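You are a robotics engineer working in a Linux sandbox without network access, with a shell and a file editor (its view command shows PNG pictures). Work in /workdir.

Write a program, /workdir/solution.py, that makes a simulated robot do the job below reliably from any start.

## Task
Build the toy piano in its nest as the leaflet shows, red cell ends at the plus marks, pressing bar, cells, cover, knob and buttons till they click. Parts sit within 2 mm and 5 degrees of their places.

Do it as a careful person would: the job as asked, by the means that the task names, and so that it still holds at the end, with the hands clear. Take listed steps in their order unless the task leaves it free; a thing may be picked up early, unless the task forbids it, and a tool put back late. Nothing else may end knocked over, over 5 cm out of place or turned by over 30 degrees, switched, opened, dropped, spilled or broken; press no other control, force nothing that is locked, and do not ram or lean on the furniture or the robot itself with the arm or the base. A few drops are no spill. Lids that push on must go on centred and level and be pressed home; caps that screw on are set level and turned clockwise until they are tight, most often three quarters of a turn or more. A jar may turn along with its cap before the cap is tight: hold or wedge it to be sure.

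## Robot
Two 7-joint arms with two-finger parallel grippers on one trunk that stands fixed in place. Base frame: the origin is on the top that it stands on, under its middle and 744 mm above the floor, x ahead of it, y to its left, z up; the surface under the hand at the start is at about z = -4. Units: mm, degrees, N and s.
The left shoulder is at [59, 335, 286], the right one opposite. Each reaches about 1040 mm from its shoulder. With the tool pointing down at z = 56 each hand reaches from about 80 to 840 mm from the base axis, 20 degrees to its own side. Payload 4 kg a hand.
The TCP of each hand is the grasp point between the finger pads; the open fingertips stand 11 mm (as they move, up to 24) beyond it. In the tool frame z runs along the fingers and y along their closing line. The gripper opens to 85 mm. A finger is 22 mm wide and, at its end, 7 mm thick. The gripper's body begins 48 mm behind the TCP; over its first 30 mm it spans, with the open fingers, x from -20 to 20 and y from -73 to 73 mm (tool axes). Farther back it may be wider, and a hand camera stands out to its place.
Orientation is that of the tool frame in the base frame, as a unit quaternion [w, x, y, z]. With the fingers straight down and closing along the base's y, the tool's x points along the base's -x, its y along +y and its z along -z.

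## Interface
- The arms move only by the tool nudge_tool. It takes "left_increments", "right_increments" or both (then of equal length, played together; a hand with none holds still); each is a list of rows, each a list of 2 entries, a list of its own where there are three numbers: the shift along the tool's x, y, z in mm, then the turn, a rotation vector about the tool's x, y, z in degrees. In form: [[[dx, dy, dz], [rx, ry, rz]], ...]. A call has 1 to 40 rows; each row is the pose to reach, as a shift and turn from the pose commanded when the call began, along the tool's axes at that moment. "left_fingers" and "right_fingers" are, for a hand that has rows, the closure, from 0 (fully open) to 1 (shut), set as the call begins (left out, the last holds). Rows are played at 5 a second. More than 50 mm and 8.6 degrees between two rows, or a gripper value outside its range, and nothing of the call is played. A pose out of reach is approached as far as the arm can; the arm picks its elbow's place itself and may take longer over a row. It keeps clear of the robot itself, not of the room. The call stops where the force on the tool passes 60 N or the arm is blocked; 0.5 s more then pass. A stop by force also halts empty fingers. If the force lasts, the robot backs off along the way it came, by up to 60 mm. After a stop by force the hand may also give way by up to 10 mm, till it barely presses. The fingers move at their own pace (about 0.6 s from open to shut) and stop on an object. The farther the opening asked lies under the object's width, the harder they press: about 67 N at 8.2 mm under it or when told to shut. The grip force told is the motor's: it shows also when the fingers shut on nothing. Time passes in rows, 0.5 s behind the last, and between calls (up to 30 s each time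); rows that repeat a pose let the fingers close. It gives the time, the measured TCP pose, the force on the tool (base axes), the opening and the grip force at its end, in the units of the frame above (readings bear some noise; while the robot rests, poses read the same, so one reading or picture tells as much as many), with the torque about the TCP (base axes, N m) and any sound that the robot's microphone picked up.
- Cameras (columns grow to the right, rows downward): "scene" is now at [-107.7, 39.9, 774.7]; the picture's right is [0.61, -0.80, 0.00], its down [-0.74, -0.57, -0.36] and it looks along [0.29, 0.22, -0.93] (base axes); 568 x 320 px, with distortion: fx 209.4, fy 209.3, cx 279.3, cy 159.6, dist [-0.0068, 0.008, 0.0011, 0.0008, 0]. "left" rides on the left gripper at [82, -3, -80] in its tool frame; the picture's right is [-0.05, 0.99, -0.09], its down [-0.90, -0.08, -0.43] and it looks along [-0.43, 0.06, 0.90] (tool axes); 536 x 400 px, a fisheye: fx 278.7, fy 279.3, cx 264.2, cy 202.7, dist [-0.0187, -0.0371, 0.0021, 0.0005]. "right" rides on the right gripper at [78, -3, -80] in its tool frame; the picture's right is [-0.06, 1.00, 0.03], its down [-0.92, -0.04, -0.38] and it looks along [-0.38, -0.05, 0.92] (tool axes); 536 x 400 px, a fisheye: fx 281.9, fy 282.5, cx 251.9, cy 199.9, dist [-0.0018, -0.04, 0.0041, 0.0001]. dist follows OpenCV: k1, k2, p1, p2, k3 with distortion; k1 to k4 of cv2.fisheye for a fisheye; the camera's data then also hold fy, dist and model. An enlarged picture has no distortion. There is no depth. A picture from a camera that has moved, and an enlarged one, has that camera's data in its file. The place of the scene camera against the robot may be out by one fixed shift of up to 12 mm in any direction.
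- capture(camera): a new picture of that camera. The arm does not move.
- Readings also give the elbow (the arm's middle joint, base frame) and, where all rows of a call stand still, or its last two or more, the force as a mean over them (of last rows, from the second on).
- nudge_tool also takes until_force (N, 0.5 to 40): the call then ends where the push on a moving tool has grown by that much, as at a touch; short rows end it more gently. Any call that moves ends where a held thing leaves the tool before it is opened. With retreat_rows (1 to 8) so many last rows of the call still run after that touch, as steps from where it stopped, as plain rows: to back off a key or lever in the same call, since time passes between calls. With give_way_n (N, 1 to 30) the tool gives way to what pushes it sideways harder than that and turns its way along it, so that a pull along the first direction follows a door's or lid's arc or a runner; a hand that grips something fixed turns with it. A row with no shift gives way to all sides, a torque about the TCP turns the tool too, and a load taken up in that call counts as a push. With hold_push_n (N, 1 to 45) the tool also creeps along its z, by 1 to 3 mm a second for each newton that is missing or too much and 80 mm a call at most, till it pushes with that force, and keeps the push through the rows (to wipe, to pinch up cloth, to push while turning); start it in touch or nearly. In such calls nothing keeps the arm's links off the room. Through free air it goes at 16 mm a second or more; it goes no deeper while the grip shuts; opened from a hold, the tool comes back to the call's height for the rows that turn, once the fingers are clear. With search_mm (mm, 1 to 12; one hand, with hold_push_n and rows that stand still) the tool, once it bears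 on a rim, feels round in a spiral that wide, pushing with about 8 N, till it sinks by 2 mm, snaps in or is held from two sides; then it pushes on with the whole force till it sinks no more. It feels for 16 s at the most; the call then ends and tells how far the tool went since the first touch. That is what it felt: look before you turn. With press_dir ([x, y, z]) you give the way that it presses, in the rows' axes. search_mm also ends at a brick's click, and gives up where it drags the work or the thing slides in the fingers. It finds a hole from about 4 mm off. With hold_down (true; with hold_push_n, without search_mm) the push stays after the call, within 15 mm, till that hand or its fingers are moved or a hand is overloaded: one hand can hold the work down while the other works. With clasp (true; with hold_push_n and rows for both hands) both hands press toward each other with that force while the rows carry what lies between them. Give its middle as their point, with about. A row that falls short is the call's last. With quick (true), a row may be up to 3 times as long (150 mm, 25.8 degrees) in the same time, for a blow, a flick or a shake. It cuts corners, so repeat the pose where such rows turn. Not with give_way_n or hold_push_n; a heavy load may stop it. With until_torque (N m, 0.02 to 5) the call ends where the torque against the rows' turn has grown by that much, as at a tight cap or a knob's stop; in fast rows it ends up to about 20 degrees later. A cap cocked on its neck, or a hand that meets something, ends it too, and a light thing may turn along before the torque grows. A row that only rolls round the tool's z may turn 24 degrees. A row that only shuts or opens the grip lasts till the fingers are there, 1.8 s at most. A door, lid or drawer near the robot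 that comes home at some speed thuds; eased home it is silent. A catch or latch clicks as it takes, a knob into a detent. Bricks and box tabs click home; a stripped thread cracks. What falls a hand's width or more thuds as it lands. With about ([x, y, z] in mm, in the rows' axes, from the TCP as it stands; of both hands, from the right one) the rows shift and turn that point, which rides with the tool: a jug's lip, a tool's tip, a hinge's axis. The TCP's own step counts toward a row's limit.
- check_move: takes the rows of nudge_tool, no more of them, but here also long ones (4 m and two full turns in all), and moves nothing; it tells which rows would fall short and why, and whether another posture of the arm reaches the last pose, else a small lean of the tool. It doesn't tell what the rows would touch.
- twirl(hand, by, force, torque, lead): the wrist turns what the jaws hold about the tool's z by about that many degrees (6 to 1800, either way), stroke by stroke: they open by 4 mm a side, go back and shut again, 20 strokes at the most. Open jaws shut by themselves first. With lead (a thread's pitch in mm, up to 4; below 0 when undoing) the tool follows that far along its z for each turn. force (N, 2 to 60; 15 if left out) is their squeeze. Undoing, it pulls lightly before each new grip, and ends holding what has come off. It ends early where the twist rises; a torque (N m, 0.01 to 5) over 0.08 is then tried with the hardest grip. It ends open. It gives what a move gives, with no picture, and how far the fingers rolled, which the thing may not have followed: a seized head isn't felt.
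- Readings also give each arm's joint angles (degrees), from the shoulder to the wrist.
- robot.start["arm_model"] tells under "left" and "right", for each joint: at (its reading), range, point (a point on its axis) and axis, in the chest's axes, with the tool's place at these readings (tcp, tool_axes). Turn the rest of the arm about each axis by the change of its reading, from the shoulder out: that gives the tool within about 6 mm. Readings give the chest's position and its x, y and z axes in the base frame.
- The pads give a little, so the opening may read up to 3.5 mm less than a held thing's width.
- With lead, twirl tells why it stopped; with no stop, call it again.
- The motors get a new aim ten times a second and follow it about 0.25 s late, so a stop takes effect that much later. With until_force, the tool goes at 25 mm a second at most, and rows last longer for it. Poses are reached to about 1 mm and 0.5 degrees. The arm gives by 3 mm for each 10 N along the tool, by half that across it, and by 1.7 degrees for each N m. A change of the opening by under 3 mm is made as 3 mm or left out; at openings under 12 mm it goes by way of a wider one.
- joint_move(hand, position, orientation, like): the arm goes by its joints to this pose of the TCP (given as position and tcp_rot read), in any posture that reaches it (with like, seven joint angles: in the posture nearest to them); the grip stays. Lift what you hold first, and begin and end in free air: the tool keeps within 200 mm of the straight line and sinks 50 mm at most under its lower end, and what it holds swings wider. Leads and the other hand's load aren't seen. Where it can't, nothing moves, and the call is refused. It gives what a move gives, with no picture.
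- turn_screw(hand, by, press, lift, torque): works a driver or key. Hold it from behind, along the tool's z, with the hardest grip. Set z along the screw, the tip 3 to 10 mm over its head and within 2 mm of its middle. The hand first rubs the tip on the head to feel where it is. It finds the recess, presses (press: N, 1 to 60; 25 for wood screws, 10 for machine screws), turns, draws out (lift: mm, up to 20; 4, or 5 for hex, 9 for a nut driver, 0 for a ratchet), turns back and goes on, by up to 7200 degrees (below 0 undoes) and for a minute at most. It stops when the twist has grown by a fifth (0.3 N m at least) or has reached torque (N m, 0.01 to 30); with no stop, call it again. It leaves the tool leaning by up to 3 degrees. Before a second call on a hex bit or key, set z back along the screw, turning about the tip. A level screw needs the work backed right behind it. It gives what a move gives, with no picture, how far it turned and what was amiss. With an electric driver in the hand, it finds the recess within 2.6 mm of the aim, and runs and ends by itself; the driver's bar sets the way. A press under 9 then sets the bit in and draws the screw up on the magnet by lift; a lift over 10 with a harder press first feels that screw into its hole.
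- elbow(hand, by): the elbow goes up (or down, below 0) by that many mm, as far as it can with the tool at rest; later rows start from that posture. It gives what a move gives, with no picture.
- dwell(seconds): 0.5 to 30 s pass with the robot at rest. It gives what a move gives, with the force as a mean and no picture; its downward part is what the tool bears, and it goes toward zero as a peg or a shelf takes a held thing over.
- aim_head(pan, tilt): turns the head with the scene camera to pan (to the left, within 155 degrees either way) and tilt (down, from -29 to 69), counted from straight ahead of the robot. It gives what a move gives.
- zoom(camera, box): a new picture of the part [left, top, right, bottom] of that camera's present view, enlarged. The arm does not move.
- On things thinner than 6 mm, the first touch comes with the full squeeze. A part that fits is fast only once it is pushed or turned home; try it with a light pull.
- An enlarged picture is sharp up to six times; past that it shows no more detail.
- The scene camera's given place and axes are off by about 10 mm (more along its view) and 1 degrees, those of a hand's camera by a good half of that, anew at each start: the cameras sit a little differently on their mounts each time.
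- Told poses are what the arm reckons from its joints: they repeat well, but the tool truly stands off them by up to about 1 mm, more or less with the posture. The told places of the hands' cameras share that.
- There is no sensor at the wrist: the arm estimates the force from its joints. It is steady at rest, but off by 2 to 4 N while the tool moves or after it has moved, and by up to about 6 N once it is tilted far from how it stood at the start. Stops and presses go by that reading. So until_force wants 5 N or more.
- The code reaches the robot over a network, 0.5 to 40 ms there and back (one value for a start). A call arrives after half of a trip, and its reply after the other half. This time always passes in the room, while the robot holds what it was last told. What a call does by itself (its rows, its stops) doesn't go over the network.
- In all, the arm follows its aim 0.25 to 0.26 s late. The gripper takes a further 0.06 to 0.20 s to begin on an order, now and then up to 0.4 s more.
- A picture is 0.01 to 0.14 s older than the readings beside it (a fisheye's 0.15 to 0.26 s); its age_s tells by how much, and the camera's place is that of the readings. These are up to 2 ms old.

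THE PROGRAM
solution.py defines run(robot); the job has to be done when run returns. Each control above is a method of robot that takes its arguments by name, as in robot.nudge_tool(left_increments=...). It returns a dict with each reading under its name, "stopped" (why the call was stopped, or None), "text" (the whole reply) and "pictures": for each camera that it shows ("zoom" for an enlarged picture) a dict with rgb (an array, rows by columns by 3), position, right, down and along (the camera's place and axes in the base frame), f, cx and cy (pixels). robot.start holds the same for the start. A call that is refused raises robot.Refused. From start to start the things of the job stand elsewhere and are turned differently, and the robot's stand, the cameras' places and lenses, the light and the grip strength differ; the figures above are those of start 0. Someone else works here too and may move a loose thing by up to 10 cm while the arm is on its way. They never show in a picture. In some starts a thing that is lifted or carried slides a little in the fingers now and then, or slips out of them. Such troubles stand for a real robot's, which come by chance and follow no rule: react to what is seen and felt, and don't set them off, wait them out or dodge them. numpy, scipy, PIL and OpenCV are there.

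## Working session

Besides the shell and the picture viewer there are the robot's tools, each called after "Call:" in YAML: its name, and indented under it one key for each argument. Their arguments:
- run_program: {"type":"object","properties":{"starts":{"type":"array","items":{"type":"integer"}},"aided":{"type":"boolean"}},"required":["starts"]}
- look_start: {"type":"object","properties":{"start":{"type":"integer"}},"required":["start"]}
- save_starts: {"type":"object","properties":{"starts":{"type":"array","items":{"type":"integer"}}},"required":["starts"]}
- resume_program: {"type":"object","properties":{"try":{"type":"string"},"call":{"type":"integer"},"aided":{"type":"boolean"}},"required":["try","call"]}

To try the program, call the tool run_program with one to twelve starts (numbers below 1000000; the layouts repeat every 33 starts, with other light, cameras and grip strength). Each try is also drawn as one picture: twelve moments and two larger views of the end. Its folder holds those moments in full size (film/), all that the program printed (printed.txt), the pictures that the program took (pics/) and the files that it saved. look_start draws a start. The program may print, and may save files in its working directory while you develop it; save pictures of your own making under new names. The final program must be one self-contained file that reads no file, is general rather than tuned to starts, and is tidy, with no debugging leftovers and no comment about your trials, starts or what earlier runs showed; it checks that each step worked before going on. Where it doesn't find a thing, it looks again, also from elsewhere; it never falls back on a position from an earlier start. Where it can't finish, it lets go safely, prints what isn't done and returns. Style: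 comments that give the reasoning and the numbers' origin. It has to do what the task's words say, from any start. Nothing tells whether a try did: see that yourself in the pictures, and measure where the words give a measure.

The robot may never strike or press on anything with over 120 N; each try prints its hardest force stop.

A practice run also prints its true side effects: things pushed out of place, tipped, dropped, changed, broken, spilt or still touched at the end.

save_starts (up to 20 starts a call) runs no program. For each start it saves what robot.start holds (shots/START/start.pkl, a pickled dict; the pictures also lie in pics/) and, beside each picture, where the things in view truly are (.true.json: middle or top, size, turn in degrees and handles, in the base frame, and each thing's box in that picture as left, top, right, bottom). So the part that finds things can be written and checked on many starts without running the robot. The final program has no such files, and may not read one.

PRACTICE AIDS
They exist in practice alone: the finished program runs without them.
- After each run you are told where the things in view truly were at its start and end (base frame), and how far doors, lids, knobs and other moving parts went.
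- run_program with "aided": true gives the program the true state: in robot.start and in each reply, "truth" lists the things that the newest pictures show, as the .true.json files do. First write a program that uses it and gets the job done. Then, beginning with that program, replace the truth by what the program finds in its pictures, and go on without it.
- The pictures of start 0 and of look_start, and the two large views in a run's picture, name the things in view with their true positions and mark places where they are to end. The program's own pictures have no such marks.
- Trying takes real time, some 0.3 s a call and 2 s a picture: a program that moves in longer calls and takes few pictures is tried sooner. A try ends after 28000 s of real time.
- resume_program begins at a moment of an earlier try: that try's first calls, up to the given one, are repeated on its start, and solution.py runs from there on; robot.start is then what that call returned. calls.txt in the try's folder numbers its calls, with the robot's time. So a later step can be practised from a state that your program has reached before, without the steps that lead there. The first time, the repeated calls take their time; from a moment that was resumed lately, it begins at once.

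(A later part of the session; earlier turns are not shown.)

```bash
cd /workdir && cat src/l_job.py
```

```text
# ---------------------------------------------------------------------------
# The job.
# ---------------------------------------------------------------------------
def from_side(wanted):
    """The cost of a camera's place, for a look from that direction."""
    return lambda arm, T, direction: np.linalg.norm(direction - wanted) + arm.effort(T) / 150


class Job:
    def __init__(self, rig, arms):
        self.rig, self.arms = rig, arms
        base = base_from_head(self.rig)
        columns = [(*arm.shoulder[:2], 63) for arm in self.arms] + [(-45, 0, 63)]
        self.room = Room(-4, base.pose @ shift(0, 235, -FLOOR_HEIGHT), columns)
        for arm, other in zip(self.arms, self.arms[::-1]):
            arm.room, arm.other = self.room, other
        # The arm that has the base at the handier distance measures it; the other one then only its own camera.
        first = min(self.arms, key=lambda arm: abs(np.linalg.norm((base.pose[:3, 3] - arm.shoulder)[:2]) - 400))
        base, redness = calibrate(first, base, (40, 40, 12, 5, 0.06), 3)
        self.room.table = base.pose[2, 3] - FLOOR_HEIGHT
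        self.room.leaflet = base.pose @ shift(0, 243, -FLOOR_HEIGHT)
        base, more = calibrate(first.other, base, (0.7, 0.7, 0.7, 0.1, 0.001), 2)
        sheet, hues = read_leaflet(self.arms)
        self.room.leaflet = flat(*sheet.pose[:2, 3], self.room.table, yaw_of(base.pose))
        self.parts = parts_list(hues, redness + more)
        self.piano = base       # the base with all that is built in so far
        self.table = Table(self.arms, base, self.parts)

    def seat(self, part, piano=None):
        piano = piano or self.piano
        pose = piano.pose @ part.seat
        pose[:3, 3] = piano.world(part.seat[:3, 3])
        return Body(part.kind.laid, pose, piano.scale)

    # Looking and planning ------------------------------------------------
    def look_from(self, body, cost):
        """A picture of the body from the cheapest place, by cost(arm, pose, the direction toward the camera)."""
        size = body.size
        places = [(arm, T, unit((T @ arm.mount)[:3, 3] - body.middle)) for arm in self.arms
                  for T in arm.outlooks(body.middle, 185 + 0.35 * size, 4 + size / 17)]
        places.sort(key=lambda place: cost(*place))
        # Where there is no way to one place, there is mostly none to its neighbours.
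        for arm, T, _ in places[:2] + places[3::4]:
            with suppress(Setback):
                arm.travel(T, WIDE)
                return arm, arm.look(around(body.middle, size / 2 + 35))
        raise Setback("no camera can get over it")

    def settle(self, part, guess, arm, view, found):
        """Takes the best of what was found for the part, or notes that it is not at the guessed place."""
        refuted = self.table.refuted[part.looks]

        def least(body):
            """Out of all attitudes, some will match half of the edges of nearly anything.

            Once it has been sought in vain a few times, a poorer match has to do. A tray's rim makes
            a poor match for a long part; but those do not roll, and are not moved by over 100 mm.
            """
            far = np.interp(apart(body, part.body), (120, 300), (0, 0.25))
            return (0.33 if not part.astray else 0.33 + far if part.kind.long else 0.57) - 0.04 * min(len(refuted), 3)

        found = [body for body in found if body.score > least(body) and self.table.loose(part, body) and self.table.could_be(part, body)]
        part.located = bool(found)
        if not found:
            refuted.append(guess)
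            if not part.astray and (part.kind.long or len(refuted) > 2):
                # It may have been knocked over, and then looks that sought it upright count for nothing.
                part.astray = True
                refuted.clear()
            self.table.look_about(arm, guess)
            raise Setback("it is not where it was thought to be")
        part.body = max(found, key=lambda body: body.score - apart(body, guess) / 300)
        self.table.note(view, part.body.middle, part.kind.size / 2)
        self.table.forget(part.body)

    def inspect(self, part, rough):
        """Looks at an upright part from above, with the hand that is likely to take it, turned about as it will be then."""
        kind = part.kind
        carry = best_carry(*(holds(self.arms, kind, kind.grips, body, TAKE_GAP) for body in (rough, self.seat(part))), part.failures)

        # A lamp's reflection can wash out a glossy top, so each look after a miss is from another side.
        misses = len(self.table.refuted[part.looks])
        sight = turn(X * 14 * min(misses, 1)) @ turn(Z * 137 * misses)

        def cost(arm, T, direction):
            likely = carry.manner and arm is carry.manner.arm
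            return tilt_of(sight @ toward(direction)) + (gap(T, rough.pose @ carry.take)[1] / 12 if likely else arm.effort(T) / 4 + 20)

        arm, view = self.look_from(rough, cost)
        found = spot(view, part, self.room.table, rough.scale, rough.middle, 30, [replace(rough, score=1.0)])
        self.settle(part, rough, arm, view, found)
        if kind is BAR:
            return [view, self.look_across(part, view)]
        part.body = best_fit(kind, part.body, [view], freedom(kind, 3, 5, 8), widths=(2, 1.2, 0.6, 0.3, 0.2))
        return [view]

    def look_across(self, part, above):
        """From above, the plain bar hardly shows how high its ends are, and one of them may have come off its rail."""
        across = turn(Z * yaw_of(part.body.pose))[:3, 1]
        _, view = self.look_from(part.body, from_side(unit(Z - 0.55 * across * np.sign(across @ self.piano.pose[:3, 1]))))
        part.body = racked_bar(part.body, [above, view], self.room.table)
        return view

    def examine(self, part, rough):
        """Looks at a part that may lie anyhow, from above and from both sides."""
        across = rough.pose[:3, 0 if part.kind is KEY else 1] * (1, 1, 0)
        views = []
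        for wanted in (unit(Z + 0.55 * unit(across)), unit(Z - 0.55 * unit(across)), Z):
            arm, view = self.look_from(rough, from_side(wanted))
            views.insert(0, view)
        self.settle(part, rough, arm, view, [fallen(views, part, rough, self.piano)])
        return views

    def plan(self, part, views):
        """The next carry, and the free spot where it ends if the seat is easier to get to from there.

        There is no carry for a long part that had better be slid away from the leaflet first.
        """
        kind, body = part.kind, part.body
        near, piano = part.bumps + self.table.neighbours(body), None
        if covers(self.piano, body, 20) and not kind.long:
            # In there, each millimetre counts. Found in the same pictures, part and piano share their errors.
            piano = fit(self.piano, views, (1, 1, 0.5, 0, 0, 0, 0), [body])
        else:
            near.append(self.piano)
        grips = kind.grips + (roomy_grips(kind.grips[0], body, near) if part.astray and kind in (BOARD, BAR) else [])

        def hindrance(T, *openings):
            """The fingers may stop a little short. On the piano, its model tells what is in the way better than a picture or a bump."""
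            crowd = np.sqrt(sum(crowding(raised(T, 1 + len(openings) / 2), opening, near) for opening in openings))
            if covers(self.piano, body, -15):
                return crowd * (3 if piano else 12)
            return crowd * 12 + clutter(views[0], body, T, max(openings))

        def hindrance_at_start(T, width, opening):
            return hindrance(T, opening) + (max(tightness(T, width, piano), tightness(T, opening, piano)) if piano else 0)

        start = {}
        if tilt_of(body.pose) < 25:
            start = holds(self.arms, kind, grips, body, TAKE_GAP, hindrance_at_start)
            start = {manner: (cost + part.slip_cost(manner.tilt), grasp) for manner, (cost, grasp) in start.items()}
        # Beside the speaker's ring, a finger's link would pass over the wall by a hair's breadth only.
        sag = shift(Z * -2.5 * (kind is SPEAKER))
        end = holds(self.arms, kind, grips, self.seat(part).carried(shift(Z * kind.drop)), LEAVE_GAP,
                    lambda T, width, opening: 40 * np.sqrt(crowding(sag @ T, opening, [self.piano])))
        direct = best_carry(start, end, part.failures)
        options = [(direct.cost, direct, None)]
        least = [min((cost for cost, _ in ways.values()), default=np.inf) for ways in (start, end)]
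        # Each detour makes the next one dearer, the more so for a long part, which mostly goes back to its rack.
        # The thin board is hard to get off the bare table, so it goes there only as a last resort.
        detour = DETOUR * (1 + part.detours * (3 if kind.long else 1))
        if direct.cost > sum(least) + detour and (kind is not BOARD or direct.cost > 400):
            for pose in itertools.islice(self.table.free_spots(part, np.eye(4)), 0, 200, 5):
                there = holds(self.arms, kind, grips, replace(body, pose=pose), TAKE_GAP)
                first, second = best_carry(start, there, part.failures), best_carry(there, end, part.failures)
                options.append((first.cost + second.cost + detour, first, pose))
                if options[-1][0] < sum(least) + detour + 8:
                    break
        if part.astray or not start:
            pinches = between_fins(kind.pinches, body, self.piano) if kind.long and covers(self.piano, body) else kind.pinches
            pinch = best_pinch(self.arms, part, pinches, hindrance, piano)
            options.append((pinch.cost + detour + least[1], pinch, None))
        x, y, _ = apply(inv(self.room.leaflet), body.middle)
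        # A poor match may be the rack's rim, and the rack must stay where it is.
        if kind.long and abs(x) < 212 and y > -25 and body.score > 0.3:
            options.append((200 * (not part.failures), None, None))
        cost, carry, pose = min(options, key=lambda option: option[0])
        if cost == np.inf:
            raise Setback("no hand can get at it")
        return carry, pose

    # Taking --------------------------------------------------------------
    def take(self, part, carry, views):
        arm, grip, kind, body = carry.manner.arm, carry.manner.grip, part.kind, part.body
        T, width = body.pose_at(grip.place[0]) @ carry.take, grip.width * body.scale
        arm.travel(raised(T, 45), width + carry.spare)
        if arm.feel(raised(T, grip.depth + 16)) > 4:
            raise Setback("the hand met something above it")
        # This last picture, at a slant, gives the height, and shows whether the part is still there.
        views = views + [arm.look(body.world(body.shape.corners() * 1.1 + np.sign(body.shape.corners()) * 10))]
        body = fit(sighted(body, views[0]), views, (1, 1, 6, 0, 0, 0, 0), search=(0, 0, span(9, 0.5), 0, 0, 0, 0))
        body = best_fit(kind, centred(body), views, freedom(kind, 1, 1, 3), [self.piano])
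        if not part.astray:
            # From above alone, a part that leans on something may seem to lean the other way.
            level = replace(body, pose=flat(*body.pose[:3, 3], yaw_of(body.pose)))
            spread = np.multiply(freedom(kind, 2, 5, min(1000 / kind.size, 15))[:6], (1, 1, 1, 1, 1, 0.3))
            body = second_opinion(kind, body, level, spread, views, freedom(kind, 1, 1, 3), [self.piano])
        body = fit(body, views[-1:], freedom(kind, 0.7, 0.2, 0.3), [self.piano], widths=(0.8, 0.5, 0.3, 0.2))
        if body.score < (0.45 if part.astray else 0.6):
            raise Setback("it does not lie as it was seen")
        part.body = body
        if part.home is None:
            part.home = flat(*body.pose[:3, 3], yaw_of(body.pose))
        T = body.pose_at(grip.place[0]) @ carry.take
        if arm.clearance(T) < -10:
            raise Setback("the hand has no room to take it that way")
        # The lower finger of a leaning hand meets the table early.
        sunk = self.room.table - apply(T, finger_points(arm.opening))[:, 2].min()
        slack = max(grip.slack, (3.5 + kind.long) * part.astray, sunk + 2)
        if arm.feel(raised(T, grip.depth + 5)) > 3 or arm.feel(T, 3) > slack:
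            part.bumps.append(Body(fingertip_marks(arm.opening), arm.pose))
            raise Setback("the fingers met something beside it")
        if arm.pose[2, 3] > T[2, 3] + 0.7:
            # Pressed on what it lies on with 10 to 15 N, the pads do not ride up over a thin part.
            arm.move(shift(Z * (-4 if kind is BOARD else -2.5)) @ arm.aim)
        try:
            arm.close_on(width, kind.squeeze)
        finally:
            if arm.opening > width + 3:
                part.bumps.append(Body(fingertip_marks(arm.opening), raised(arm.pose, 5)))
        # The pads centre it and square it up; what else the hand was off by stays.
        off = inv(T) @ arm.pose
        off = shift(off[:3, 3] * (1, 0, 1)) @ turn(rotvec(off) * Y)
        arm.load, arm.droop = Body(kind.laid, inv(carry.leave @ off), body.scale), kind.droop

    def try_lift(self, part, arm):
        """Lifts a part off the piano by 9 mm, and lets go again if that comes along: the fingers may have got one of its walls too."""
        def piano_from(expected):
            load = arm.load.carried(arm.pose)
            expected = replace(expected, pivot=inv(expected.pose) @ shift(load.middle))
            return fit(expected, [arm.look(around(load.middle, 60))], (0.5, 0.5, 0.5, 0, 0, 0, 0), [load], widths=(0.8, 0.5))

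        before, grasp = piano_from(self.piano), arm.pose
        arm.ease()
        arm.move(shift(Z * 9) @ arm.aim, 3)
        stayed, risen = piano_from(before), piano_from(before.carried(arm.pose @ inv(grasp)))
        if risen.score > stayed.score + 0.1 and stayed.score < 0.8 * before.score:
            arm.feel(grasp, 3)
            arm.release(LEAVE_GAP)
            part.dropped = True
            raise Setback("the piano comes up with it")

    def caught(self, part):
        """Whether it is a cell that has fallen with its middle in a seat, where the catch holds it however it is turned."""
        x, y, z = self.piano.local(part.body.middle)
        return part.kind is CELL and z < 17.5 and np.hypot(np.subtract(CELL_X, x), y - 41).min() < 4

    def pull_out(self, arm):
        """Draws the held cell out of a catch. The other hand holds the piano down, which would else come along."""
        helper = arm.other
        load, arm.load, helper.parked = arm.load, None, False
        for U in braces(arm, arm.pose, self.piano):
            with suppress(Setback):
                helper.fly(U @ shift(Z * -90), 0)
                break
        else:
            raise Setback("the other hand cannot hold the piano down")
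        try:
            if helper.feel(shift(Z * 10) @ U) > 3 or helper.feel(shift(Z * -6) @ U, 2) < 2:
                raise Setback("the other hand does not bear on the key bar")
            helper.press(35, hold_down=True)
            arm.move(shift(Z * 20) @ arm.aim, 1)
            if not arm.holding or arm.read("ft_force")[2] < -10:
                arm.release(LEAVE_GAP)
                raise Setback("the catch does not let go of it")
            arm.load = load
        finally:
            helper.ease()
            helper.move(helper.aim @ shift(Z * -90), 12)

    def hand_over(self, kind, giver, T, pinch, grasp):
        """The other hand takes the part in the air, from its top side."""
        taker, width = giver.other, pinch.width * giver.load.scale
        giver.travel(T)
        U = giver.pose @ giver.load.pose @ grasp
        taker.parked = False
        taker.fly(U @ shift(Z * -90), width + MEET_GAP)
        try:
            if taker.feel(U) > 3:
                raise Setback("the hands do not get close enough to each other")
            taker.close_on(width, kind.squeeze)
            taker.load, taker.droop, giver.load = replace(giver.load, pose=inv(grasp)), 2 * kind.droop, None
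        finally:
            free = giver if taker.load else taker
            free.grip(free.opening + MEET_GAP)
            free.move(free.aim @ shift(Z * -90), 12)

    def finger_on(self, part, way=0 * X):
        """Sets shut fingertips on the middle of the part's top, with a hand that can go that way from there.

        Upright, their flat ends keep it level; tilted, they bear with one corner, and may cock it.
        """
        top = part.body.world((0, part.kind.grips[0].place[1], part.kind.shape.corners()[-1, 2]))
        options = []
        for arm, heading, tilt in itertools.product(self.arms, range(0, 360, 15), (0, 3, 10, 20, 30, 40)):
            T = shift(top) @ hand_pose(heading, tilt) @ shift(min(2 * tilt, 10), 0, -fingertip(0))
            cost = tilt + 10 * max(0, 3 - arm.clearance(T, 0)) if way.any() else 10 * tilt
            options.append((cost + arm.strain(0, T, shift(Z * 70) @ T, shift(way) @ T) + arm.effort(T), arm, T))
        cost, arm, T = min(options, key=lambda option: option[0])
        if cost == np.inf:
            raise Setback("no finger can get at it")
        arm.travel(T, 0)
        arm.feel(shift(Z * 12) @ T)
        arm.feel(shift(Z * -4) @ T, 2)
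        return arm

    def slide_out(self, part):
        """Slides a long part along the leaflet's foot, where no finger fits behind it, till its middle is well beside the sheet."""
        way = self.room.leaflet[:3, 0] * (-290 - apply(inv(self.room.leaflet), part.body.middle)[0])
        # Even drawn slowly, it follows the fingers by only 90 percent.
        arm = self.finger_on(part, way / 0.9)
        arm.press(10)
        # In the shadows there, touch tells better than a picture whether a level part has really left its rack.
        if abs(part.body.pose[2, 2]) < 0.9 or apply(arm.pose, Z * fingertip(0))[2] < self.room.table + 15:
            arm.drag(way / 0.9, 10)
            part.body, part.astray = part.body.carried(shift(way)), True
        arm.move(shift(Z * 25) @ arm.aim, 8)
        part.bumps, part.failures = [], []

    # Setting down --------------------------------------------------------
    def set_aside(self, part, arm, pose):
        T = pose @ inv(arm.load.pose)
        arm.travel(T)
        if arm.feel(shift(Z * 12) @ T) > 3:
            raise Setback("something is in the way on the free spot")
        arm.feel(shift(Z * -6) @ T, 2)
        part.body, part.bumps = replace(arm.load, pose=pose), []
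        part.astray |= part.kind.long
        arm.release(TAKE_GAP)

    def put_down(self, part, arm):
        """Sets the held part on a free spot: upright if the grasp allows, else as it lay."""
        attitude = np.eye(4) if stands_up(inv(arm.load.pose)) else turn(rotvec(turn(Z * -yaw_of(part.body.pose)) @ part.body.pose))
        spots = list(itertools.islice(self.table.free_spots(part, attitude), 300))
        costs = [arm.strain(WIDE, pose @ inv(arm.load.pose), shift(Z * 90) @ pose @ inv(arm.load.pose))
                 + i / 10 + 200 * (part.kind is BOARD and i > 1) for i, pose in enumerate(spots)]
        if min(costs, default=np.inf) == np.inf:
            raise Setback("there is no free spot to set it down")
        self.set_aside(part, arm, spots[int(np.argmin(costs))])

    def measure(self, part, arm):
        """Finds the held part and the piano in the same pictures, so that the arm's own errors cancel; gives the seat."""
        kind, expected = part.kind, arm.load.carried(arm.pose)
        views = arm.look_over(expected) + [arm.look(around(self.seat(part).middle, 75))]
        expected = replace(expected, pivot=inv(arm.load.pose) @ shift(Z * 20))
        doubt, widths = (2, 0.5, 1, 1, 3, 0 if kind.repeat == ROUND else 1, 0), (0.8, 0.5, 0.3, 0.2)
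        load = best_fit(kind, expected, views, doubt, widths=widths, search=(span(4, 0.5), 0, span(2, 0.5), 0, span(3, 0.5), 0, 0))
        # It may have slid or swung in the plane of the pads.
        load = second_opinion(kind, load, load, (6, 0, 4, 0, 8, 0), views, doubt)
        if load.score < 0.4:
            raise Setback("it does not sit in the fingers as it was taken")
        arm.load = load.carried(inv(arm.pose))
        return self.seat(part, fit(self.piano, views, (0.7, 0.7, 0.5, 0.1, 0.1, 0.15, 0), [load], widths=widths))

    def lined_up(self, part, arm):
        """Whether the held part is right over its seat: it sinks just as well where it has slid off beside its pins."""
        seat = self.measure(part, arm)
        return part.kind.misfit(arm.load.carried(arm.pose), seat, np.inf) < 3

    def insert(self, part, arm):
        """Lowers the held part onto its pins or into its rim by feel, presses it if it should click, and lets go."""
        kind, seat = part.kind, self.seat(part)

        def target(height):
            return shift(Z * height) @ seat.pose @ inv(arm.load.pose)

        def jammed():
            return arm.pose[2, 3] > target(max(kind.drop + 1.5, kind.entry - 3.5))[2, 3]

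        if kind.long:
            carry_askew(arm, target(kind.entry + 20))
        if kind in (SPEAKER, CELL) and not covers(self.piano, part.body, -20):
            carry_round(arm, target(kind.entry + 20), self.piano)
        arm.travel(target(kind.entry + 20))
        arm.move(target(kind.entry + 20), 12)
        seat = self.measure(part, arm)
        for attempt in range(3):
            arm.feel(target(kind.entry + 4))
            seat = self.measure(part, arm)
            arm.move(target(kind.entry + 2))
            arm.feel(target(kind.drop or -1.5), 2)
            if not jammed():
                break
            if attempt:
                arm.press(10, search_mm=3)
                if self.rig.clicked or not jammed() and self.lined_up(part, arm):
                    break
            arm.ease()
            arm.feel(shift(Z * (target(kind.entry + 4) - arm.aim)[2, 3]) @ arm.aim)
        else:
            raise Setback("it jams above its seat")
        if kind.clicks:
            # Pushed harder than they squeeze, the pads would slide down the part.
            with suppress(Setback):
                arm.press_till_click(min(float(arm.read("grip_force")) + 6, 45))
        arm.release(LEAVE_GAP)

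    def check_seat(self, part, arm, proud):
        """Looks whether the part lies on its seat, or up to that far above it. One picture tells the height to 2 mm."""
        arm.move(arm.aloft(arm.aim))
        arm.grip(70)
        seat = self.seat(part)
        views, widths = arm.look_over(seat), (0.8, 0.5, 0.3, 0.2)
        piano = fit(self.piano, views, (0.7, 0.7, 0.5, 0.1, 0.1, 0.15, 0), [seat], widths=widths)
        seat = self.seat(part, piano)
        refit = partial(best_fit, BAR) if part.kind is BAR else fit
        part.body = refit(centred(seat), views, freedom(part.kind, 1, 1, 2), [piano],
                          search=(span(2, 0.5), span(2, 0.5), np.arange(-1, proud + 3, 0.5), 0, 0, 0, 0))
        if part.body.score < 0.6 or part.kind.misfit(part.body, seat, proud) > 3 + proud / 4:
            part.astray = True
            raise Setback("it has come to lie off its seat")

    def press_home(self, part):
        """Presses on the part till it clicks."""
        arm = self.finger_on(part)
        arm.press_till_click(50)
        arm.ease()
        arm.move(shift(Z * 25) @ arm.aim, 8)
        if not self.rig.clicked:
            if part.kind is BAR and part.astray:
                # It looks the same from below, but clicks only the right way up.
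                part.body = turned(part.body, DOWN)
            part.astray = True
            raise Setback("it does not click")

    # One part after the other --------------------------------------------
    def advance(self, part):
        """Takes the part once, and brings it to its seat or to a better place."""
        self.table.tune(part)
        rough = part.body
        if not part.located:
            rough, part.bumps = self.table.next_sighting(part), []
            part.body = part.body or rough
        views = (self.examine if part.astray else self.inspect)(part, rough)
        if part.kind.misfit(part.body, self.seat(part), 4 * part.kind.clicks) < 2.5 and part.dropped == part.kind.clicks:
            # What has merely fallen onto its seat is lifted and set down properly, unless a catch has hold of it.
            if part.kind.clicks:
                part.dropped = False
                self.press_home(part)
            part.seated = True
            return
        carry, aside = self.plan(part, views)
        if carry is None:
            return self.slide_out(part)
        arm = carry.manner.arm
        part.failures.append(carry.manner)
        part.dropped = self.rig.clicked = False
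        self.take(part, carry, views)
        if self.caught(part):
            self.pull_out(arm)
        elif covers(self.piano, part.body, -10):
            self.try_lift(part, arm)
        part.detours += isinstance(carry.manner.grip, Pinch) or aside is not None
        if isinstance(carry.manner.grip, Pinch):
            if not stands_up(carry.leave) and (place := meeting(arm, part.kind)):
                self.hand_over(part.kind, arm, *place)
                arm = arm.other
            self.put_down(part, arm)
        elif aside is not None:
            self.set_aside(part, arm, aside)
        else:
            self.insert(part, arm)
            if not part.kind.clicks:
                self.check_seat(part, arm, 0)
            elif not self.rig.clicked:
                self.check_seat(part, arm, 4)
                self.press_home(part)
            part.seated = True
        part.failures.pop()

    def let_go(self, part):
        """Leaves both hands empty and clear, whatever went wrong."""
        for arm in sorted(self.arms, key=lambda arm: arm.load is not None):
            if arm.load and arm.holding:
                with suppress(Setback):
                    arm.ease()
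                    self.put_down(part, arm)
            if arm.load and arm.holding:
                with suppress(Setback):
                    arm.feel(shift(Z * (self.room.table - arm.aim[2, 3])) @ arm.aim, 10)
            if arm.load:
                last = arm.load.carried(arm.pose)
                part.body = Body(last.shape, flat(*last.pose[:2, 3], self.room.table + 20, yaw_of(last.pose)), last.scale)
                part.astray, part.bumps = True, []
                part.dropped = (last.pose - self.seat(part).pose)[2, 3] > 30
            if arm.load or arm.aloft(arm.pose)[2, 3] > arm.pose[2, 3] + 10:
                arm.release(LEAVE_GAP)

    def install(self, part):
        setbacks, self.rig.clicked = 0, False
        for _ in range(16):
            try:
                self.advance(part)
            except Setback as setback:
                print(f"{part.name}: {setback}")
                with suppress(Setback):
                    self.let_go(part)
                setbacks += 1
                part.astray |= setbacks > 4
                # Pulling at a part that has clicked home would lift the piano out of its nest.
                part.seated = part.kind.clicks and self.rig.clicked and not part.dropped
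            if part.seated:
                shape = self.piano.shape.joined(part.kind.laid, part.seat[:3, 3])
                self.piano = replace(self.piano, shape=shape)
                self.room.tallest = max(self.room.tallest, self.piano.world(shape.corners())[:, 2].max() - self.room.table)
                return
        raise Lost(f"the {part.name} could not be fitted")

    def misplaced(self):
        """Of the parts that still show, the names of those that a last look does not find on their seats."""
        arm, view = self.look_from(self.piano, from_side(Z))
        piano = fit(self.piano, [view], (2, 2, 0.5, 0, 0, 0.5, 0), search=(span(3, 0.5), span(3, 0.5), 0, 0, 0, 0, 0))
        seats = {part: self.seat(part, piano) for part in self.parts if part.kind in (KEY, COVER, KNOB, BUTTON)}
        for part, seat in seats.items():
            others = [other for other in seats.values() if other is not seat]
            body = fit(centred(seat), [arm.look(around(seat.middle, seat.size / 2))], freedom(part.kind, 1, 0, 1), others)
            if body.score < 0.55 or part.kind.misfit(body, seat) > 2:
                yield part.name

    def build(self):
        while self.table.unseen.mean() > 0.1 and self.table.survey(1):
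            pass
        try:
            for part in self.parts:
                self.install(part)
            doubtful = ", ".join(self.misplaced())
            print(f"All parts are fitted, but these do not look right: {doubtful}." if doubtful else "The piano is built.")
        except Setback as setback:
            print(f"All parts are fitted, but there was no last look: {setback}.")
        except Lost as loss:
            print(f"Stopped, as {loss}. Not fitted: {', '.join(part.name for part in self.parts if not part.seated)}.")
        for arm in self.arms:
            with suppress(Setback):
                arm.park()


def run(robot):
    rig = Rig(robot)
    arms = [Arm(rig, side) for side in ("left", "right")]
    for _ in range(3):
        try:
            return Job(rig, arms).build()
        except Setback as setback:
            print(f"Setting up: {setback}")
    print("Nothing is built.")
```

```bash
cd /workdir && sed -n 125,299p src/d_vision.py && cat dev/hooks.py
```

```text
        return hidden


@dataclass
class Edges:
    """The edge points of a body that a view shows, each with the picture's edges across it."""
    view: View
    index: np.ndarray
    points: np.ndarray
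    uv: np.ndarray
    normal: np.ndarray
    mm_per_px: np.ndarray
    offsets: np.ndarray = None
    strength: np.ndarray = None

    def moved(self, body):
        """How far each point goes along its normal, in pixels, when the body stands so."""
        return np.sum((self.view.project(body.world(self.points))[0] - self.uv) * self.normal, axis=1)


def visible_edges(body, view, others=()):
    eye = body.local(view.eye)
    points, facing, outline = body.shape.seen_from(eye)
    # A rounded edge is sharp only as an outline; seen face on, its place depends on the light.
    facing &= outline | (body.shape.rows[:, 12] < 0.7)
    uv, depth = view.project(body.world(points))
    index = np.flatnonzero(facing & view.shows(uv) & (depth > 20))
    index = index[~body.shape.hides(points[index], eye)]
    index = index[~view.blocked(body.world(points[index]), others)]
    along = view.project(body.world(points[index] + 0.1 * body.shape.rows[index, 3:6]))[0] - uv[index]
    lengthwise = np.linalg.norm(along, axis=1) * depth[index] / view.f > 0.025
    index, along = index[lengthwise], unit(along[lengthwise])
    return Edges(view, index, points[index], uv[index], along[:, ::-1] * (1, -1), depth[index] / view.f)


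def find_edges(edges, reach, keep=6):
    """Notes the sharpest colour steps within reach (mm) across each edge point."""
    half = int(np.clip(reach / np.median(edges.mm_per_px), 3, 70)) + 2
    steps = np.arange(-half, half + 1)
    line = edges.uv[:, None] + steps[None, :, None] * edges.normal[:, None]
    along = (edges.normal[:, ::-1] * (1, -1))[:, None]
    profile = sum(sample(edges.view.smooth, line + along * k) for k in (-1.2, 0, 1.2)) / 3
    slope = np.linalg.norm(profile[:, 2:] - profile[:, :-2], axis=2) / 2
    before, middle, after = slope[:, :-2], slope[:, 1:-1], slope[:, 2:]
    peaks = np.where((middle >= before) & (middle > after), middle, 0)
    where = steps[2:-2] + 0.5 * (before - after) / np.minimum(before - 2 * middle + after, -1e-6) * (peaks > 0)
    best = np.argsort(-peaks, axis=1)[:, :keep]
    edges.offsets = np.take_along_axis(where, best, axis=1)
    peaks = np.take_along_axis(peaks, best, axis=1)
    edges.strength = peaks ** 4 / (peaks ** 4 + edges.view.grain ** 4) * (0.6 + 0.4 * peaks / (peaks + 10))
    return edges


def nearest_edges(edges, moved, width):
    """For each point, the miss (mm) to its likeliest edge, and that edge's weight."""
    miss = (edges.offsets - moved[:, None]) * edges.mm_per_px[:, None]
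    width = np.maximum(width, 0.7 * edges.mm_per_px)[:, None]
    weight = edges.strength * np.exp(-0.5 * (miss / width) ** 2)
    best = np.argmax(weight, axis=1)[:, None]
    return np.take_along_axis(miss, best, 1)[:, 0], np.take_along_axis(weight, best, 1)[:, 0]


def nudged(body, x):
    """The body shifted and turned along its pivot's axes, and scaled."""
    move = body.pivot @ shift(x[:3]) @ turn(x[3:6]) @ inv(body.pivot)
    return replace(body, pose=body.pose @ move, scale=body.scale + x[6])


def centred(body):
    return replace(body, pivot=shift(body.shape.corners().mean(0) * body.scale))


def sighted(body, view):
    """The body with its pivot's z along the line of sight, the direction in which that view tells its place least."""
    axes = shift(body.middle) @ toward(view.eye - body.middle) @ turn(Z * yaw_of(body.pose))
    return replace(body, pivot=inv(body.pose) @ axes)


def turned(body, attitude):
    """The body turned about its own middle."""
    middle = centred(body).pivot
    return replace(body, pose=body.pose @ middle @ attitude @ inv(middle))


def rescaled(body, view, scale):
    """The body at another scale, and so much nearer or farther that it looks the same."""
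    return replace(body.carried(shift((body.pose[:3, 3] - view.eye) * (scale / body.scale - 1))), scale=scale)


def fit(body, views, doubt, others=(), search=None, widths=(1.2, 0.6, 0.3, 0.2)):
    """Moves the body until its edges lie on those of the views.

    doubt: how far its x, y, z, three turns and scale may be off (0: not at all).
    search: ranges of the same seven values to be tried out in full beforehand.
    """
    doubt = np.array(doubt, float)
    free = np.flatnonzero(doubt)
    x = np.zeros(7)

    def gather(reach):
        here = nudged(body, x)
        found = [visible_edges(here, view, others) for view in views]
        found = [find_edges(e, reach) for e in found if len(e.index) > 3]
        slopes = [np.column_stack([e.moved(nudged(body, x + 1e-3 * row)) for row in np.eye(7)]) * 1e3
                  for e in found]
        return found, slopes

    if search is not None:
        tries = np.array(list(itertools.product(*[np.atleast_1d(r) for r in search])), np.float32)
        found, slopes = gather(1.0)
        if found:
            reach = max(np.percentile((np.abs(J) @ np.abs(tries).max(0)) * e.mm_per_px, 90)
                        for e, J in zip(found, slopes))
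            x = tries[np.argmax(sum(votes(find_edges(e, reach + 1, 12), J, tries, widths[0] * 0.6)
                                    for e, J in zip(found, slopes)))].astype(float)
    for width in widths:
        found, slopes = gather(2.5 * width)
        if not found:
            return replace(body, score=0.0, count=0)
        J = np.vstack([J * e.mm_per_px[:, None] for e, J in zip(found, slopes)])[:, free]
        # An edge is placed to about a pixel, and neighbouring points err alike: hence 0.3 mm at best.
        noise = np.concatenate([np.hypot(0.3, 1.5 * e.mm_per_px) for e in found])
        begin = x.copy()
        for _ in range(5):
            pairs = [nearest_edges(e, S @ (x - begin), width) for e, S in zip(found, slopes)]
            miss, weight = (np.concatenate(a) for a in zip(*pairs))
            weighted = J.T * (weight / noise ** 2)
            normal = weighted @ J + np.diag(doubt[free] ** -2)
            x[free] += np.linalg.solve(normal, weighted @ miss - x[free] / doubt[free] ** 2)
    return replace(nudged(body, x), score=float(np.mean(np.minimum(weight / 0.4, 1))), count=len(weight))


def votes(edges, slopes, tries, width):
    """For each small move to be tried, how well the edge points would then meet the picture's edges."""
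    some = slice(None, None, max(1, len(edges.index) // 250))
    steps = np.arange(-72, 73)
    width = np.maximum(width / edges.mm_per_px[some], 1.0)[:, None, None]
    table = np.max(edges.strength[some, :, None]
                   * np.exp(-0.5 * ((edges.offsets[some, :, None] - steps) / width) ** 2), axis=1)
    total = np.zeros(len(tries))
    for row, slope in zip(table, slopes[some].astype(np.float32)):
        total += row[np.clip(np.rint(tries @ slope).astype(int) + 72, 0, 144)]
    return total


def closeness(edges, moves, width):
    """From 0 to 1, how near each edge point comes to an edge that runs its way, for moves by (point, u or v, try)."""
    u, v = np.clip(edges.uv[..., None] + moves + 0.5, 0, edges.view.size[:, None] - 1).astype(int).swapaxes(0, 1)
    direction = np.rint(np.arctan2(edges.normal[:, 1:], edges.normal[:, :1]) * 8 / np.pi).astype(int) % 8
    return 1 / (1 + (edges.view.edge_distances[direction, v, u] * edges.mm_per_px[:, None] / width) ** 2)


def shaken(body, views, spread):
    """A random search that closes in on the best match. It is coarser than a fit, but reaches much farther.

    spread: the likely errors of the body's x, y, z and three turns.
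    """
    chance = np.random.default_rng(0)
    sparse = replace(body, shape=body.shape.only(slice(None, None, 1 + len(body.shape.rows) // 200)))
    found = [visible_edges(sparse, view) for view in views]
    slopes = [np.stack([e.view.project(nudged(body, row).world(e.points))[0] - e.uv for row in np.eye(7)[:6]], axis=-1)
              for e in found]
    best = np.zeros((1, 6))
    for share, width in ((1, 3), (0.45, 2), (0.2, 1.2), (0.08, 0.8)):
        tries = chance.choice(best, 1200) + chance.normal(size=(1200, 6)) * spread * share
        total = sum(closeness(e, slope @ tries.T, width).sum(0) for e, slope in zip(found, slopes))
        best = tries[np.argsort(-total)[:15]]
    return replace(nudged(body, np.append(best[0], 0)), score=total.max() / (1 + sum(len(e.index) for e in found)))


def span(reach, step):
    count = int(round(reach / step))
    return np.arange(-count, count + 1) * step



# ======== dev hooks ========
import pickle as _pk, time as _tm, traceback as _tb, sys as _sys
np.set_printoptions(suppress=True,linewidth=200,precision=2)
LOG=[]; _memo={}; _keep=[]; _OUT=open('dev.txt','w'); RIG=[None]; NV=[0]
def D(*a):
    _print('%6.1f'%(RIG[0].readings['time'] if RIG[0] else 0),*a,file=_OUT,flush=True)
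def _conv(o):
    if isinstance(o,(Shape,View)):
        if o.__dict__.get('_rec',(0,))[0]!=id(o):
            d={k:v for k,v in o.__dict__.items() if k!='_rec'}
            if isinstance(o,View):
                d={k:v for k,v in d.items() if k in('rgb','f','centre','size','pose','blockers','n','who','time')}; d['rgb']=cv2.imencode('.png',o.rgb)[1].tobytes()
            o._rec=(id(o),{'__c':type(o).__name__,**_conv(d)})
        return o._rec[1]
    if isinstance(o,Body): return {'__c':'Body',**_conv(o.__dict__)}
    if isinstance(o,dict): return {k:_conv(v) for k,v in o.items()}
    if isinstance(o,(list,tuple)): return [_conv(v) for v in o]
    if isinstance(o,np.ndarray): return o.copy()
    return o
Shape.__getstate__=lambda s:{k:v for k,v in s.__dict__.items() if k!='_rec'}
def _who(n=2):
    f=_sys._getframe(n); out=[]
    while f and len(out)<3:
        if not f.f_code.co_name.startswith(('<','_')): out.append(f.f_code.co_name)
        f=f.f_back
    return '<'.join(out)
_look=Arm.look
def _look2(self,*a,**k):
    v=_look(self,*a,**k); v.n=NV[0]; NV[0]+=1; v.who=self.side+' '+_who(); v.time=self.rig.readings['time']; LOG.append(('view',_conv(v),self.rig.readings.get('truth'))); D(' view',v.n,v.who); return v
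Arm.look=_look2
_fit=fit
def fit(body,views,doubt,others=(),search=None,**k):
    r=_fit(body,views,doubt,others,search,**k); E=inv(body.pose)@r.pose
    if _who().startswith(('pinned_down','marks_found')) or 'fallen' in _who() or 'refined' in _who() or (_who().startswith('best_fit') and len(body.shape.rows)==len(STRIP.shape.rows)): return r
    LOG.append(('fit',_conv(dict(body=body,views=views,doubt=doubt,others=list(others),search=search,**k)),_conv(r),_who()))
    D('  fit#%d'%(len(LOG)-1),_who(),[getattr(v,'n',-1) for v in views],'sc %.2f n %d'%(r.score,r.count),'d',E[:3,3],rotvec(E),'s %.3f'%r.scale); return r
_bf=best_fit
def best_fit(kind,body,views,doubt,others=(),**k):
    r=_bf(kind,body,views,doubt,others,**k); E=inv(body.pose)@r.pose
    if kind is STRIP:
        LOG.append(('fit',_conv(dict(body=replace(body,shape=r.shape),views=views,doubt=doubt,others=list(others),**k)),_conv(r),_who()))
        D('  fit#%d'%(len(LOG)-1),_who(),[getattr(v,'n',-1) for v in views],'sc %.2f n %d'%(r.score,r.count),'d',E[:3,3],rotvec(E),'curl',[c for c in range(-60,30) if strip_shape(c) is r.shape])
    return r
_spot=spot
def spot(view,part,*a,**k):
    r=_spot(view,part,*a,**k)
    if r: D('  spot',view.n,part.name,' '.join('%.2f%s'%(b.score,b.middle[:2].round().astype(int)) for b in r))
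    return r
_call=Rig.call
def _call2(self,name,**a):
    RIG[0]=self
    try: r=_call(self,name,**a)
    except Setback as e: D('REFUSED',e); raise
    self.n=getattr(self,'n',0)+1
    if name in('nudge_tool','joint_move','elbow'):
        h=a.get('hand') or ('left' if 'left_increments' in a else 'right')
        extra={k:v for k,v in r.items() if 'joints allow' not in k and 'stops so far' not in k and not k.startswith(('left_','right_','chest','head')) and k not in('text','time','pictures','truth','stopped')}
        D('   c%d'%self.n,name[:5],h[0],_who(3),len(a.get(h+'_increments',[])),{k:np.round(np.float64(v),2).tolist() for k,v in a.items() if not k.endswith(('increments','fingers')) and name=='nudge_tool'} or '','p',r[h+'_position'],'F',r[h+'_ft_force'],'o',r[h+'_opening'],r[h+'_grip_force'],'q',np.round(r[h+'_joint angles']).astype(int).tolist(),('STOP '+str(r['stopped'])) if r['stopped'] else '',extra or '')
    return r
Rig.call=_call2
_print=print
def print(*a,**k):
    if 'DROPS' not in globals(): _print(*a,**k)
    if not k: D('SETBACK' if 'is built' not in str(a[0]) else 'DONE',*a)
def _wrap(cls,name,before=None,after=None):
    f=getattr(cls,name)
    def _w(*a,**k):
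        if before: before(*a)
        r=f(*a,**k)
        if after: after(r,*a)
        return r
    setattr(cls,name,_w)
class _P(_pk.Pickler):
    def persistent_id(s,o):
        if o is RIG[0].robot: return 'robot'
        if isinstance(o,Kind): return [k for k,v in globals().items() if v is o][0]
        if isinstance(o,type) and globals().get(o.__name__) is o: return o.__name__
def _ck(job,part):
    job.rig.readings['pictures']=None; job.rig.readings.pop('truth',None)
    for a in job.arms: a.lens={**a.lens,'rgb':np.zeros(a.lens['rgb'].shape[:2]+(0,))}
    if not any(e[0]=='base' for e in LOG):
        LOG.append(('base',_conv(job.table.base))); D('PARTS',[p.name for p in job.parts],[yaw_of(p.seat) for p in job.parts if p.kind is CELL],job.piano.scale,job.piano.pose[:3,3],yaw_of(job.piano.pose))
    with open('ck%d.pkl'%job.rig.n,'wb') as f: _P(f).dump(job)
    D('TRY ck%d'%job.rig.n,part.name,'astray'*part.astray)
_wrap(Job,'advance',_ck)
def _plan(r,job,part,v):
    c,s=r
    if c is None: return D("PLAN",part.name,part.body.middle,"tilt 0 SLIDE")
    m=c.manner; D('PLAN',part.name,part.body.middle,'tilt %.0f'%tilt_of(part.body.pose),m.arm.side,type(m.grip).__name__,np.array(m.grip.place),m.grip.width,m.heading,m.tilt,'%.0f'%c.cost,'sp%d'%c.spare,'loc',job.piano.local(part.body.middle).round(),'yaw %.0f'%yaw_of(inv(job.piano.pose)@part.body.pose),'sl %.0f'%-apply(inv(c.take),np.append(m.grip.place,0)[:3]*part.body.scale)[0],'lean %.0f'%np.degrees(np.arcsin((part.body.pose@c.take)[2,1])),'' if s is None else ('ASIDE',s[:3,3]))
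_wrap(Job,'plan',None,_plan)
_fallen=fallen
def fallen(views,part,guess,piano):
    t=_tm.process_time(); r=_fallen(views,part,guess,piano); LOG.append(('fallen',_conv(dict(views=views,others=[piano],kind=part.kind.name,hue=part.hue,guess=guess)),_conv(r),''))
    D('FALLEN #%d'%(len(LOG)-1),part.name,[v.n for v in views],'sc %.2f n %d'%(r.score,r.count),r.middle,'up',r.pose[2,:3],'cpu %.0f'%(_tm.process_time()-t),[(t['centre'],t['tilt']) for t in RIG[0].readings.get('truth') or [] if t['name'].split()[-1]==part.kind.name.split()[-1] and np.linalg.norm(t['centre']-r.middle)<60]); return r
if 'DROPS' in globals():
    _play=Arm.play; _cur=[None]; _wrap(Job,'advance',lambda j,p:_cur.__setitem__(0,p))
    _goal={}; _done=[]
    def _ins(job,p,arm):
        if _done.count(p.name)<globals().get('NDROP',1) and any(n in p.name for n in DROPS):
            _done.append(p.name); rng=np.random.default_rng(int(abs(arm.pose[0,3])*10+RIG[0].readings['time']*10)); seat=job.seat(p).pose[:2,3]
            _goal[p.name]=(seat,np.linalg.norm((arm.pose@arm.load.pose)[:2,3]-seat)*(1-rng.uniform(*globals().get('SHARE',(0.3,0.97)))))
    _wrap(Job,'insert',_ins)
    def _play2(self,poses,opening=None,**o):
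        if self.load and _cur[0].name in _goal:
            seat,d=_goal[_cur[0].name]; ks=[k for k,T in enumerate(poses) if np.linalg.norm((T@self.load.pose)[:2,3]-seat)<d+25]
            if ks:
                k=max(ks[0],1); del _goal[_cur[0].name]; _play(self,poses[:k]); D('DROPPED',_cur[0].name); return _play(self,poses[k:k+4]+[poses[:k+4][-1]]*2,max(self.opening+8,12.5))
        return _play(self,poses,opening,**o)
    Arm.play=_play2
if 'CK' in globals():
    def run(robot):
        import io,base64,zlib
        u=_pk.Unpickler(io.BytesIO(zlib.decompress(base64.b64decode(CK)))); u.persistent_load=lambda k: robot if k=='robot' else globals()[k]
        job=u.load(); RIG[0]=job.rig; job.rig.readings.update(robot.start); job.table.bare=np.uint8(job.table.bare)
        for p in job.parts:
            for k,v in Part('',KEY,None).__dict__.items(): p.__dict__.setdefault(k,v)
        if 'FALL' in globals():
            for a in job.arms: a.aim,a.aim_readings,a.load=a.pose,1,None; a.parked=a.pose[2,3]>290 and abs(a.pose[1,3])>600
            p=[p for p in job.parts if p.name==FALL[0]][0]
            p.body=Body(p.kind.laid,flat(*FALL[1:3],job.room.table+20,FALL[3]),job.piano.scale); p.astray=p.located=p.dropped=True
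            if p.kind.long:
                b=job.table.sightings[p.looks][0]; p.home=flat(*b.pose[:3,3],yaw_of(b.pose)); job.table.forget(b)
        if 'resumed' in globals(): return resumed(job)
        job.table.unseen,un=job.table.unseen*0,job.table.unseen
        def _once(j,p):
            if un is not None and not hasattr(j,'_u'): j._u=1; j.table.unseen=un
        job.__dict__.pop('_u',None); _wrap(Job,'install',_once); job.build()
_inst=Job.install
def _inst2(self,part):
    if not part.seated and self.parts.index(part)<globals().get('UPTO',99):
        try: _inst(self,part)
        except Lost as e:
            if 'GOON' not in globals(): raise
            D('LOST',e)
Job.install=_inst2
_run=run
def run(robot):
    t=_tm.process_time()
    try: _run(robot)
    except BaseException: D(_tb.format_exc()); _print(_tb.format_exc().splitlines()[-1])
    finally:
        _pk.dump(LOG,open('log.pkl','wb')); D('END cpu %.0f'%(_tm.process_time()-t),'views',NV[0])
if 'WATCH' in globals():
    _wrap(Rig,'call',None,lambda r,*a: (t:=[(t['centre'],t['tilt'],t['yaw'],t['foot_top_z']) for t in (RIG[0].robot.capture(camera=WATCH[1]).get('truth') or []) if WATCH[0] in t['name']]) and D('     T',t) if a[1]=='nudge_tool' and len(_who(4).split('fly'))==1 else None)
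```

```bash
cd /workdir && ls -d runs/06[2-5]* && grep -n "piano_from" runs/06[2-5]*/dev.txt | cut -c1-200; cat dev/lib.py | head -60; cat dev/f.py
```

```text
runs/062_start269
runs/063_start266
runs/064_start274
runs/065_start266
runs/065_start266/dev.txt:45:1429.1  view 8 left piano_from<try_lift<advance
runs/065_start266/dev.txt:46:1429.1   fit#16 piano_from<try_lift<advance [8] sc 0.95 n 529 d [ 0.71  0.43 -0.02] [0. 0. 0.] s 0.976
runs/065_start266/dev.txt:48:1430.8  view 9 left piano_from<try_lift<advance
runs/065_start266/dev.txt:49:1430.8   fit#18 piano_from<try_lift<advance [9] sc 0.95 n 574 d [-0.38  0.07 -0.06] [0. 0. 0.] s 0.976
runs/065_start266/dev.txt:50:1430.8  view 10 left piano_from<try_lift<advance
runs/065_start266/dev.txt:51:1430.8   fit#20 piano_from<try_lift<advance [10] sc 0.83 n 550 d [ 0.86 -0.24 -2.52] [-0. -0.  0.] s 0.976
import os,glob,pickle,sys,time,json
exec(''.join(open(f).read() for f in sorted(glob.glob('/workdir/src/*.py'))))
np.set_printoptions(suppress=True,linewidth=170,precision=2)
def draw(v,bodies,sc=1.0,others=(),flip=True,text=''):
    im=cv2.resize(v.rgb[:,:,::-1],None,fx=sc,fy=sc,interpolation=cv2.INTER_CUBIC if sc>=1 else cv2.INTER_AREA)
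    for b in bodies:
        e=visible_edges(b,v,others)
        if len(e.index)<1: continue
        find_edges(e,1); m,w=nearest_edges(e,np.zeros(len(e.uv)),.2)
        for u,k in zip(e.uv,w): cv2.circle(im,tuple(int(round(((x+.5)*sc-.5)*8)) for x in u),5,(0,255,0) if k>.15 else (0,0,255),-1,cv2.LINE_AA,3)
    if flip: im=im[::-1,::-1].copy()
    cv2.putText(im,text,(3,14),0,0.5,(0,255,255),1); return im
def mont(name,ims,cols):
    ims=list(ims); H=max(i.shape[0] for i in ims);W=max(i.shape[1] for i in ims)
    ims=[cv2.copyMakeBorder(i,0,H-i.shape[0],0,W-i.shape[1],0) for i in ims]
    while len(ims)%cols: ims.append(ims[0]*0)
    cv2.imwrite('/workdir/v/'+name+'.png',np.vstack([np.hstack(ims[i:i+cols]) for i in range(0,len(ims),cols)]))
def truth(s): return json.load(open(f'/workdir/shots/{s%33}/pics/000_scene.true.json'))['things']
SC=np.load('/workdir/dev/scales.npy')
def rundir(s): return sorted(glob.glob(f'/workdir/runs/*_start{s}'))[-1] if isinstance(s,int) else '/workdir/runs/'+s
def loadlog(s):
    memo={}
    def un(o):
        if isinstance(o,dict):
            if '__c' not in o: return {k:un(v) for k,v in o.items()}
            if id(o) not in memo:
                d={k:un(v) for k,v in o.items() if k!='__c'}
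                if o['__c']=='View':
                    x=View(dict(rgb=cv2.imdecode(np.frombuffer(d.pop('rgb'),np.uint8),1),f=d['f'],cx=d['centre'][0],cy=d['centre'][1]),d['pose'],d['blockers'])
                else: x=object.__new__(globals()[o['__c']])
                x.__dict__.update(d); memo[id(o)]=x
            return memo[id(o)]
        if isinstance(o,(list,tuple)): return [un(v) for v in o]
        return o
    raw=pickle.load(open(rundir(s)+'/log.pkl','rb')); return un(raw)
def views(L,who=''): return [e[1] for e in L if e[0]=='view' and who in e[1].who]
class LazyLog:
    def __init__(s,r): s.raw=pickle.load(open(rundir(r)+'/log.pkl','rb')); s.memo={}
    def un(s,o):
        if isinstance(o,dict):
            if '__c' not in o: return {k:s.un(v) for k,v in o.items()}
            if id(o) not in s.memo:
                d={k:s.un(v) for k,v in o.items() if k!='__c'}
                if o['__c']=='View': x=View(dict(rgb=cv2.imdecode(np.frombuffer(d.pop('rgb'),np.uint8),1),f=d['f'],cx=d['centre'][0],cy=d['centre'][1]),d['pose'],d['blockers'])
                else: x=object.__new__(globals()[o['__c']])
                x.__dict__.update(d); s.memo[id(o)]=x
            return s.memo[id(o)]
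        if isinstance(o,(list,tuple)): return [s.un(v) for v in o]
        return o
    def __getitem__(s,i): return s.un(s.raw[i])
    def ev(s,n): return [e for e in s.raw if e[0]=='view' and e[1]['n']==n][0]
    def view(s,n): return s.un(s.ev(n)[1])
    def truth(s,n,name=''): return [t for t in s.ev(n)[2] or [] if name in t['name']]
    def ns(s,who): return [e[1]['n'] for e in s.raw if e[0]=='view' and who in e[1]['who']]
    @property
    def base(s): return s.un([e for e in s.raw if e[0]=='base'][0][1])
def loadck(r,n):
    u=pickle.Unpickler(open(rundir(r)+'/ck%d.pkl'%n,'rb')); u.persistent_load=lambda k: None if k=='robot' else globals()[k]
    job=u.load(); job.table.bare=np.uint8(job.table.bare); return job
# f.py run cols scale item... ; item = fN (fit, all views) | fN.k (k-th view) | vN (view)
exec(open('/workdir/dev/lib.py').read())
s=sys.argv[1]; L=LazyLog(int(s) if s.isdigit() else s); ims=[]; sc=float(sys.argv[3])
for it in sys.argv[4:]:
    if it[0]=='v': ims.append(draw(L.view(int(it[1:])),[],sc,text=it))
    else:
        n,*k=map(int,it[1:].split('.')); _,a,r,who=L[n]
        for i,v in enumerate(a['views']):
            if not k or i in k: ims.append(draw(v,[r],sc,a['others'],text=f'{it} v{v.n} {r.score:.2f}'))
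mont('a',ims,int(sys.argv[2]))
```

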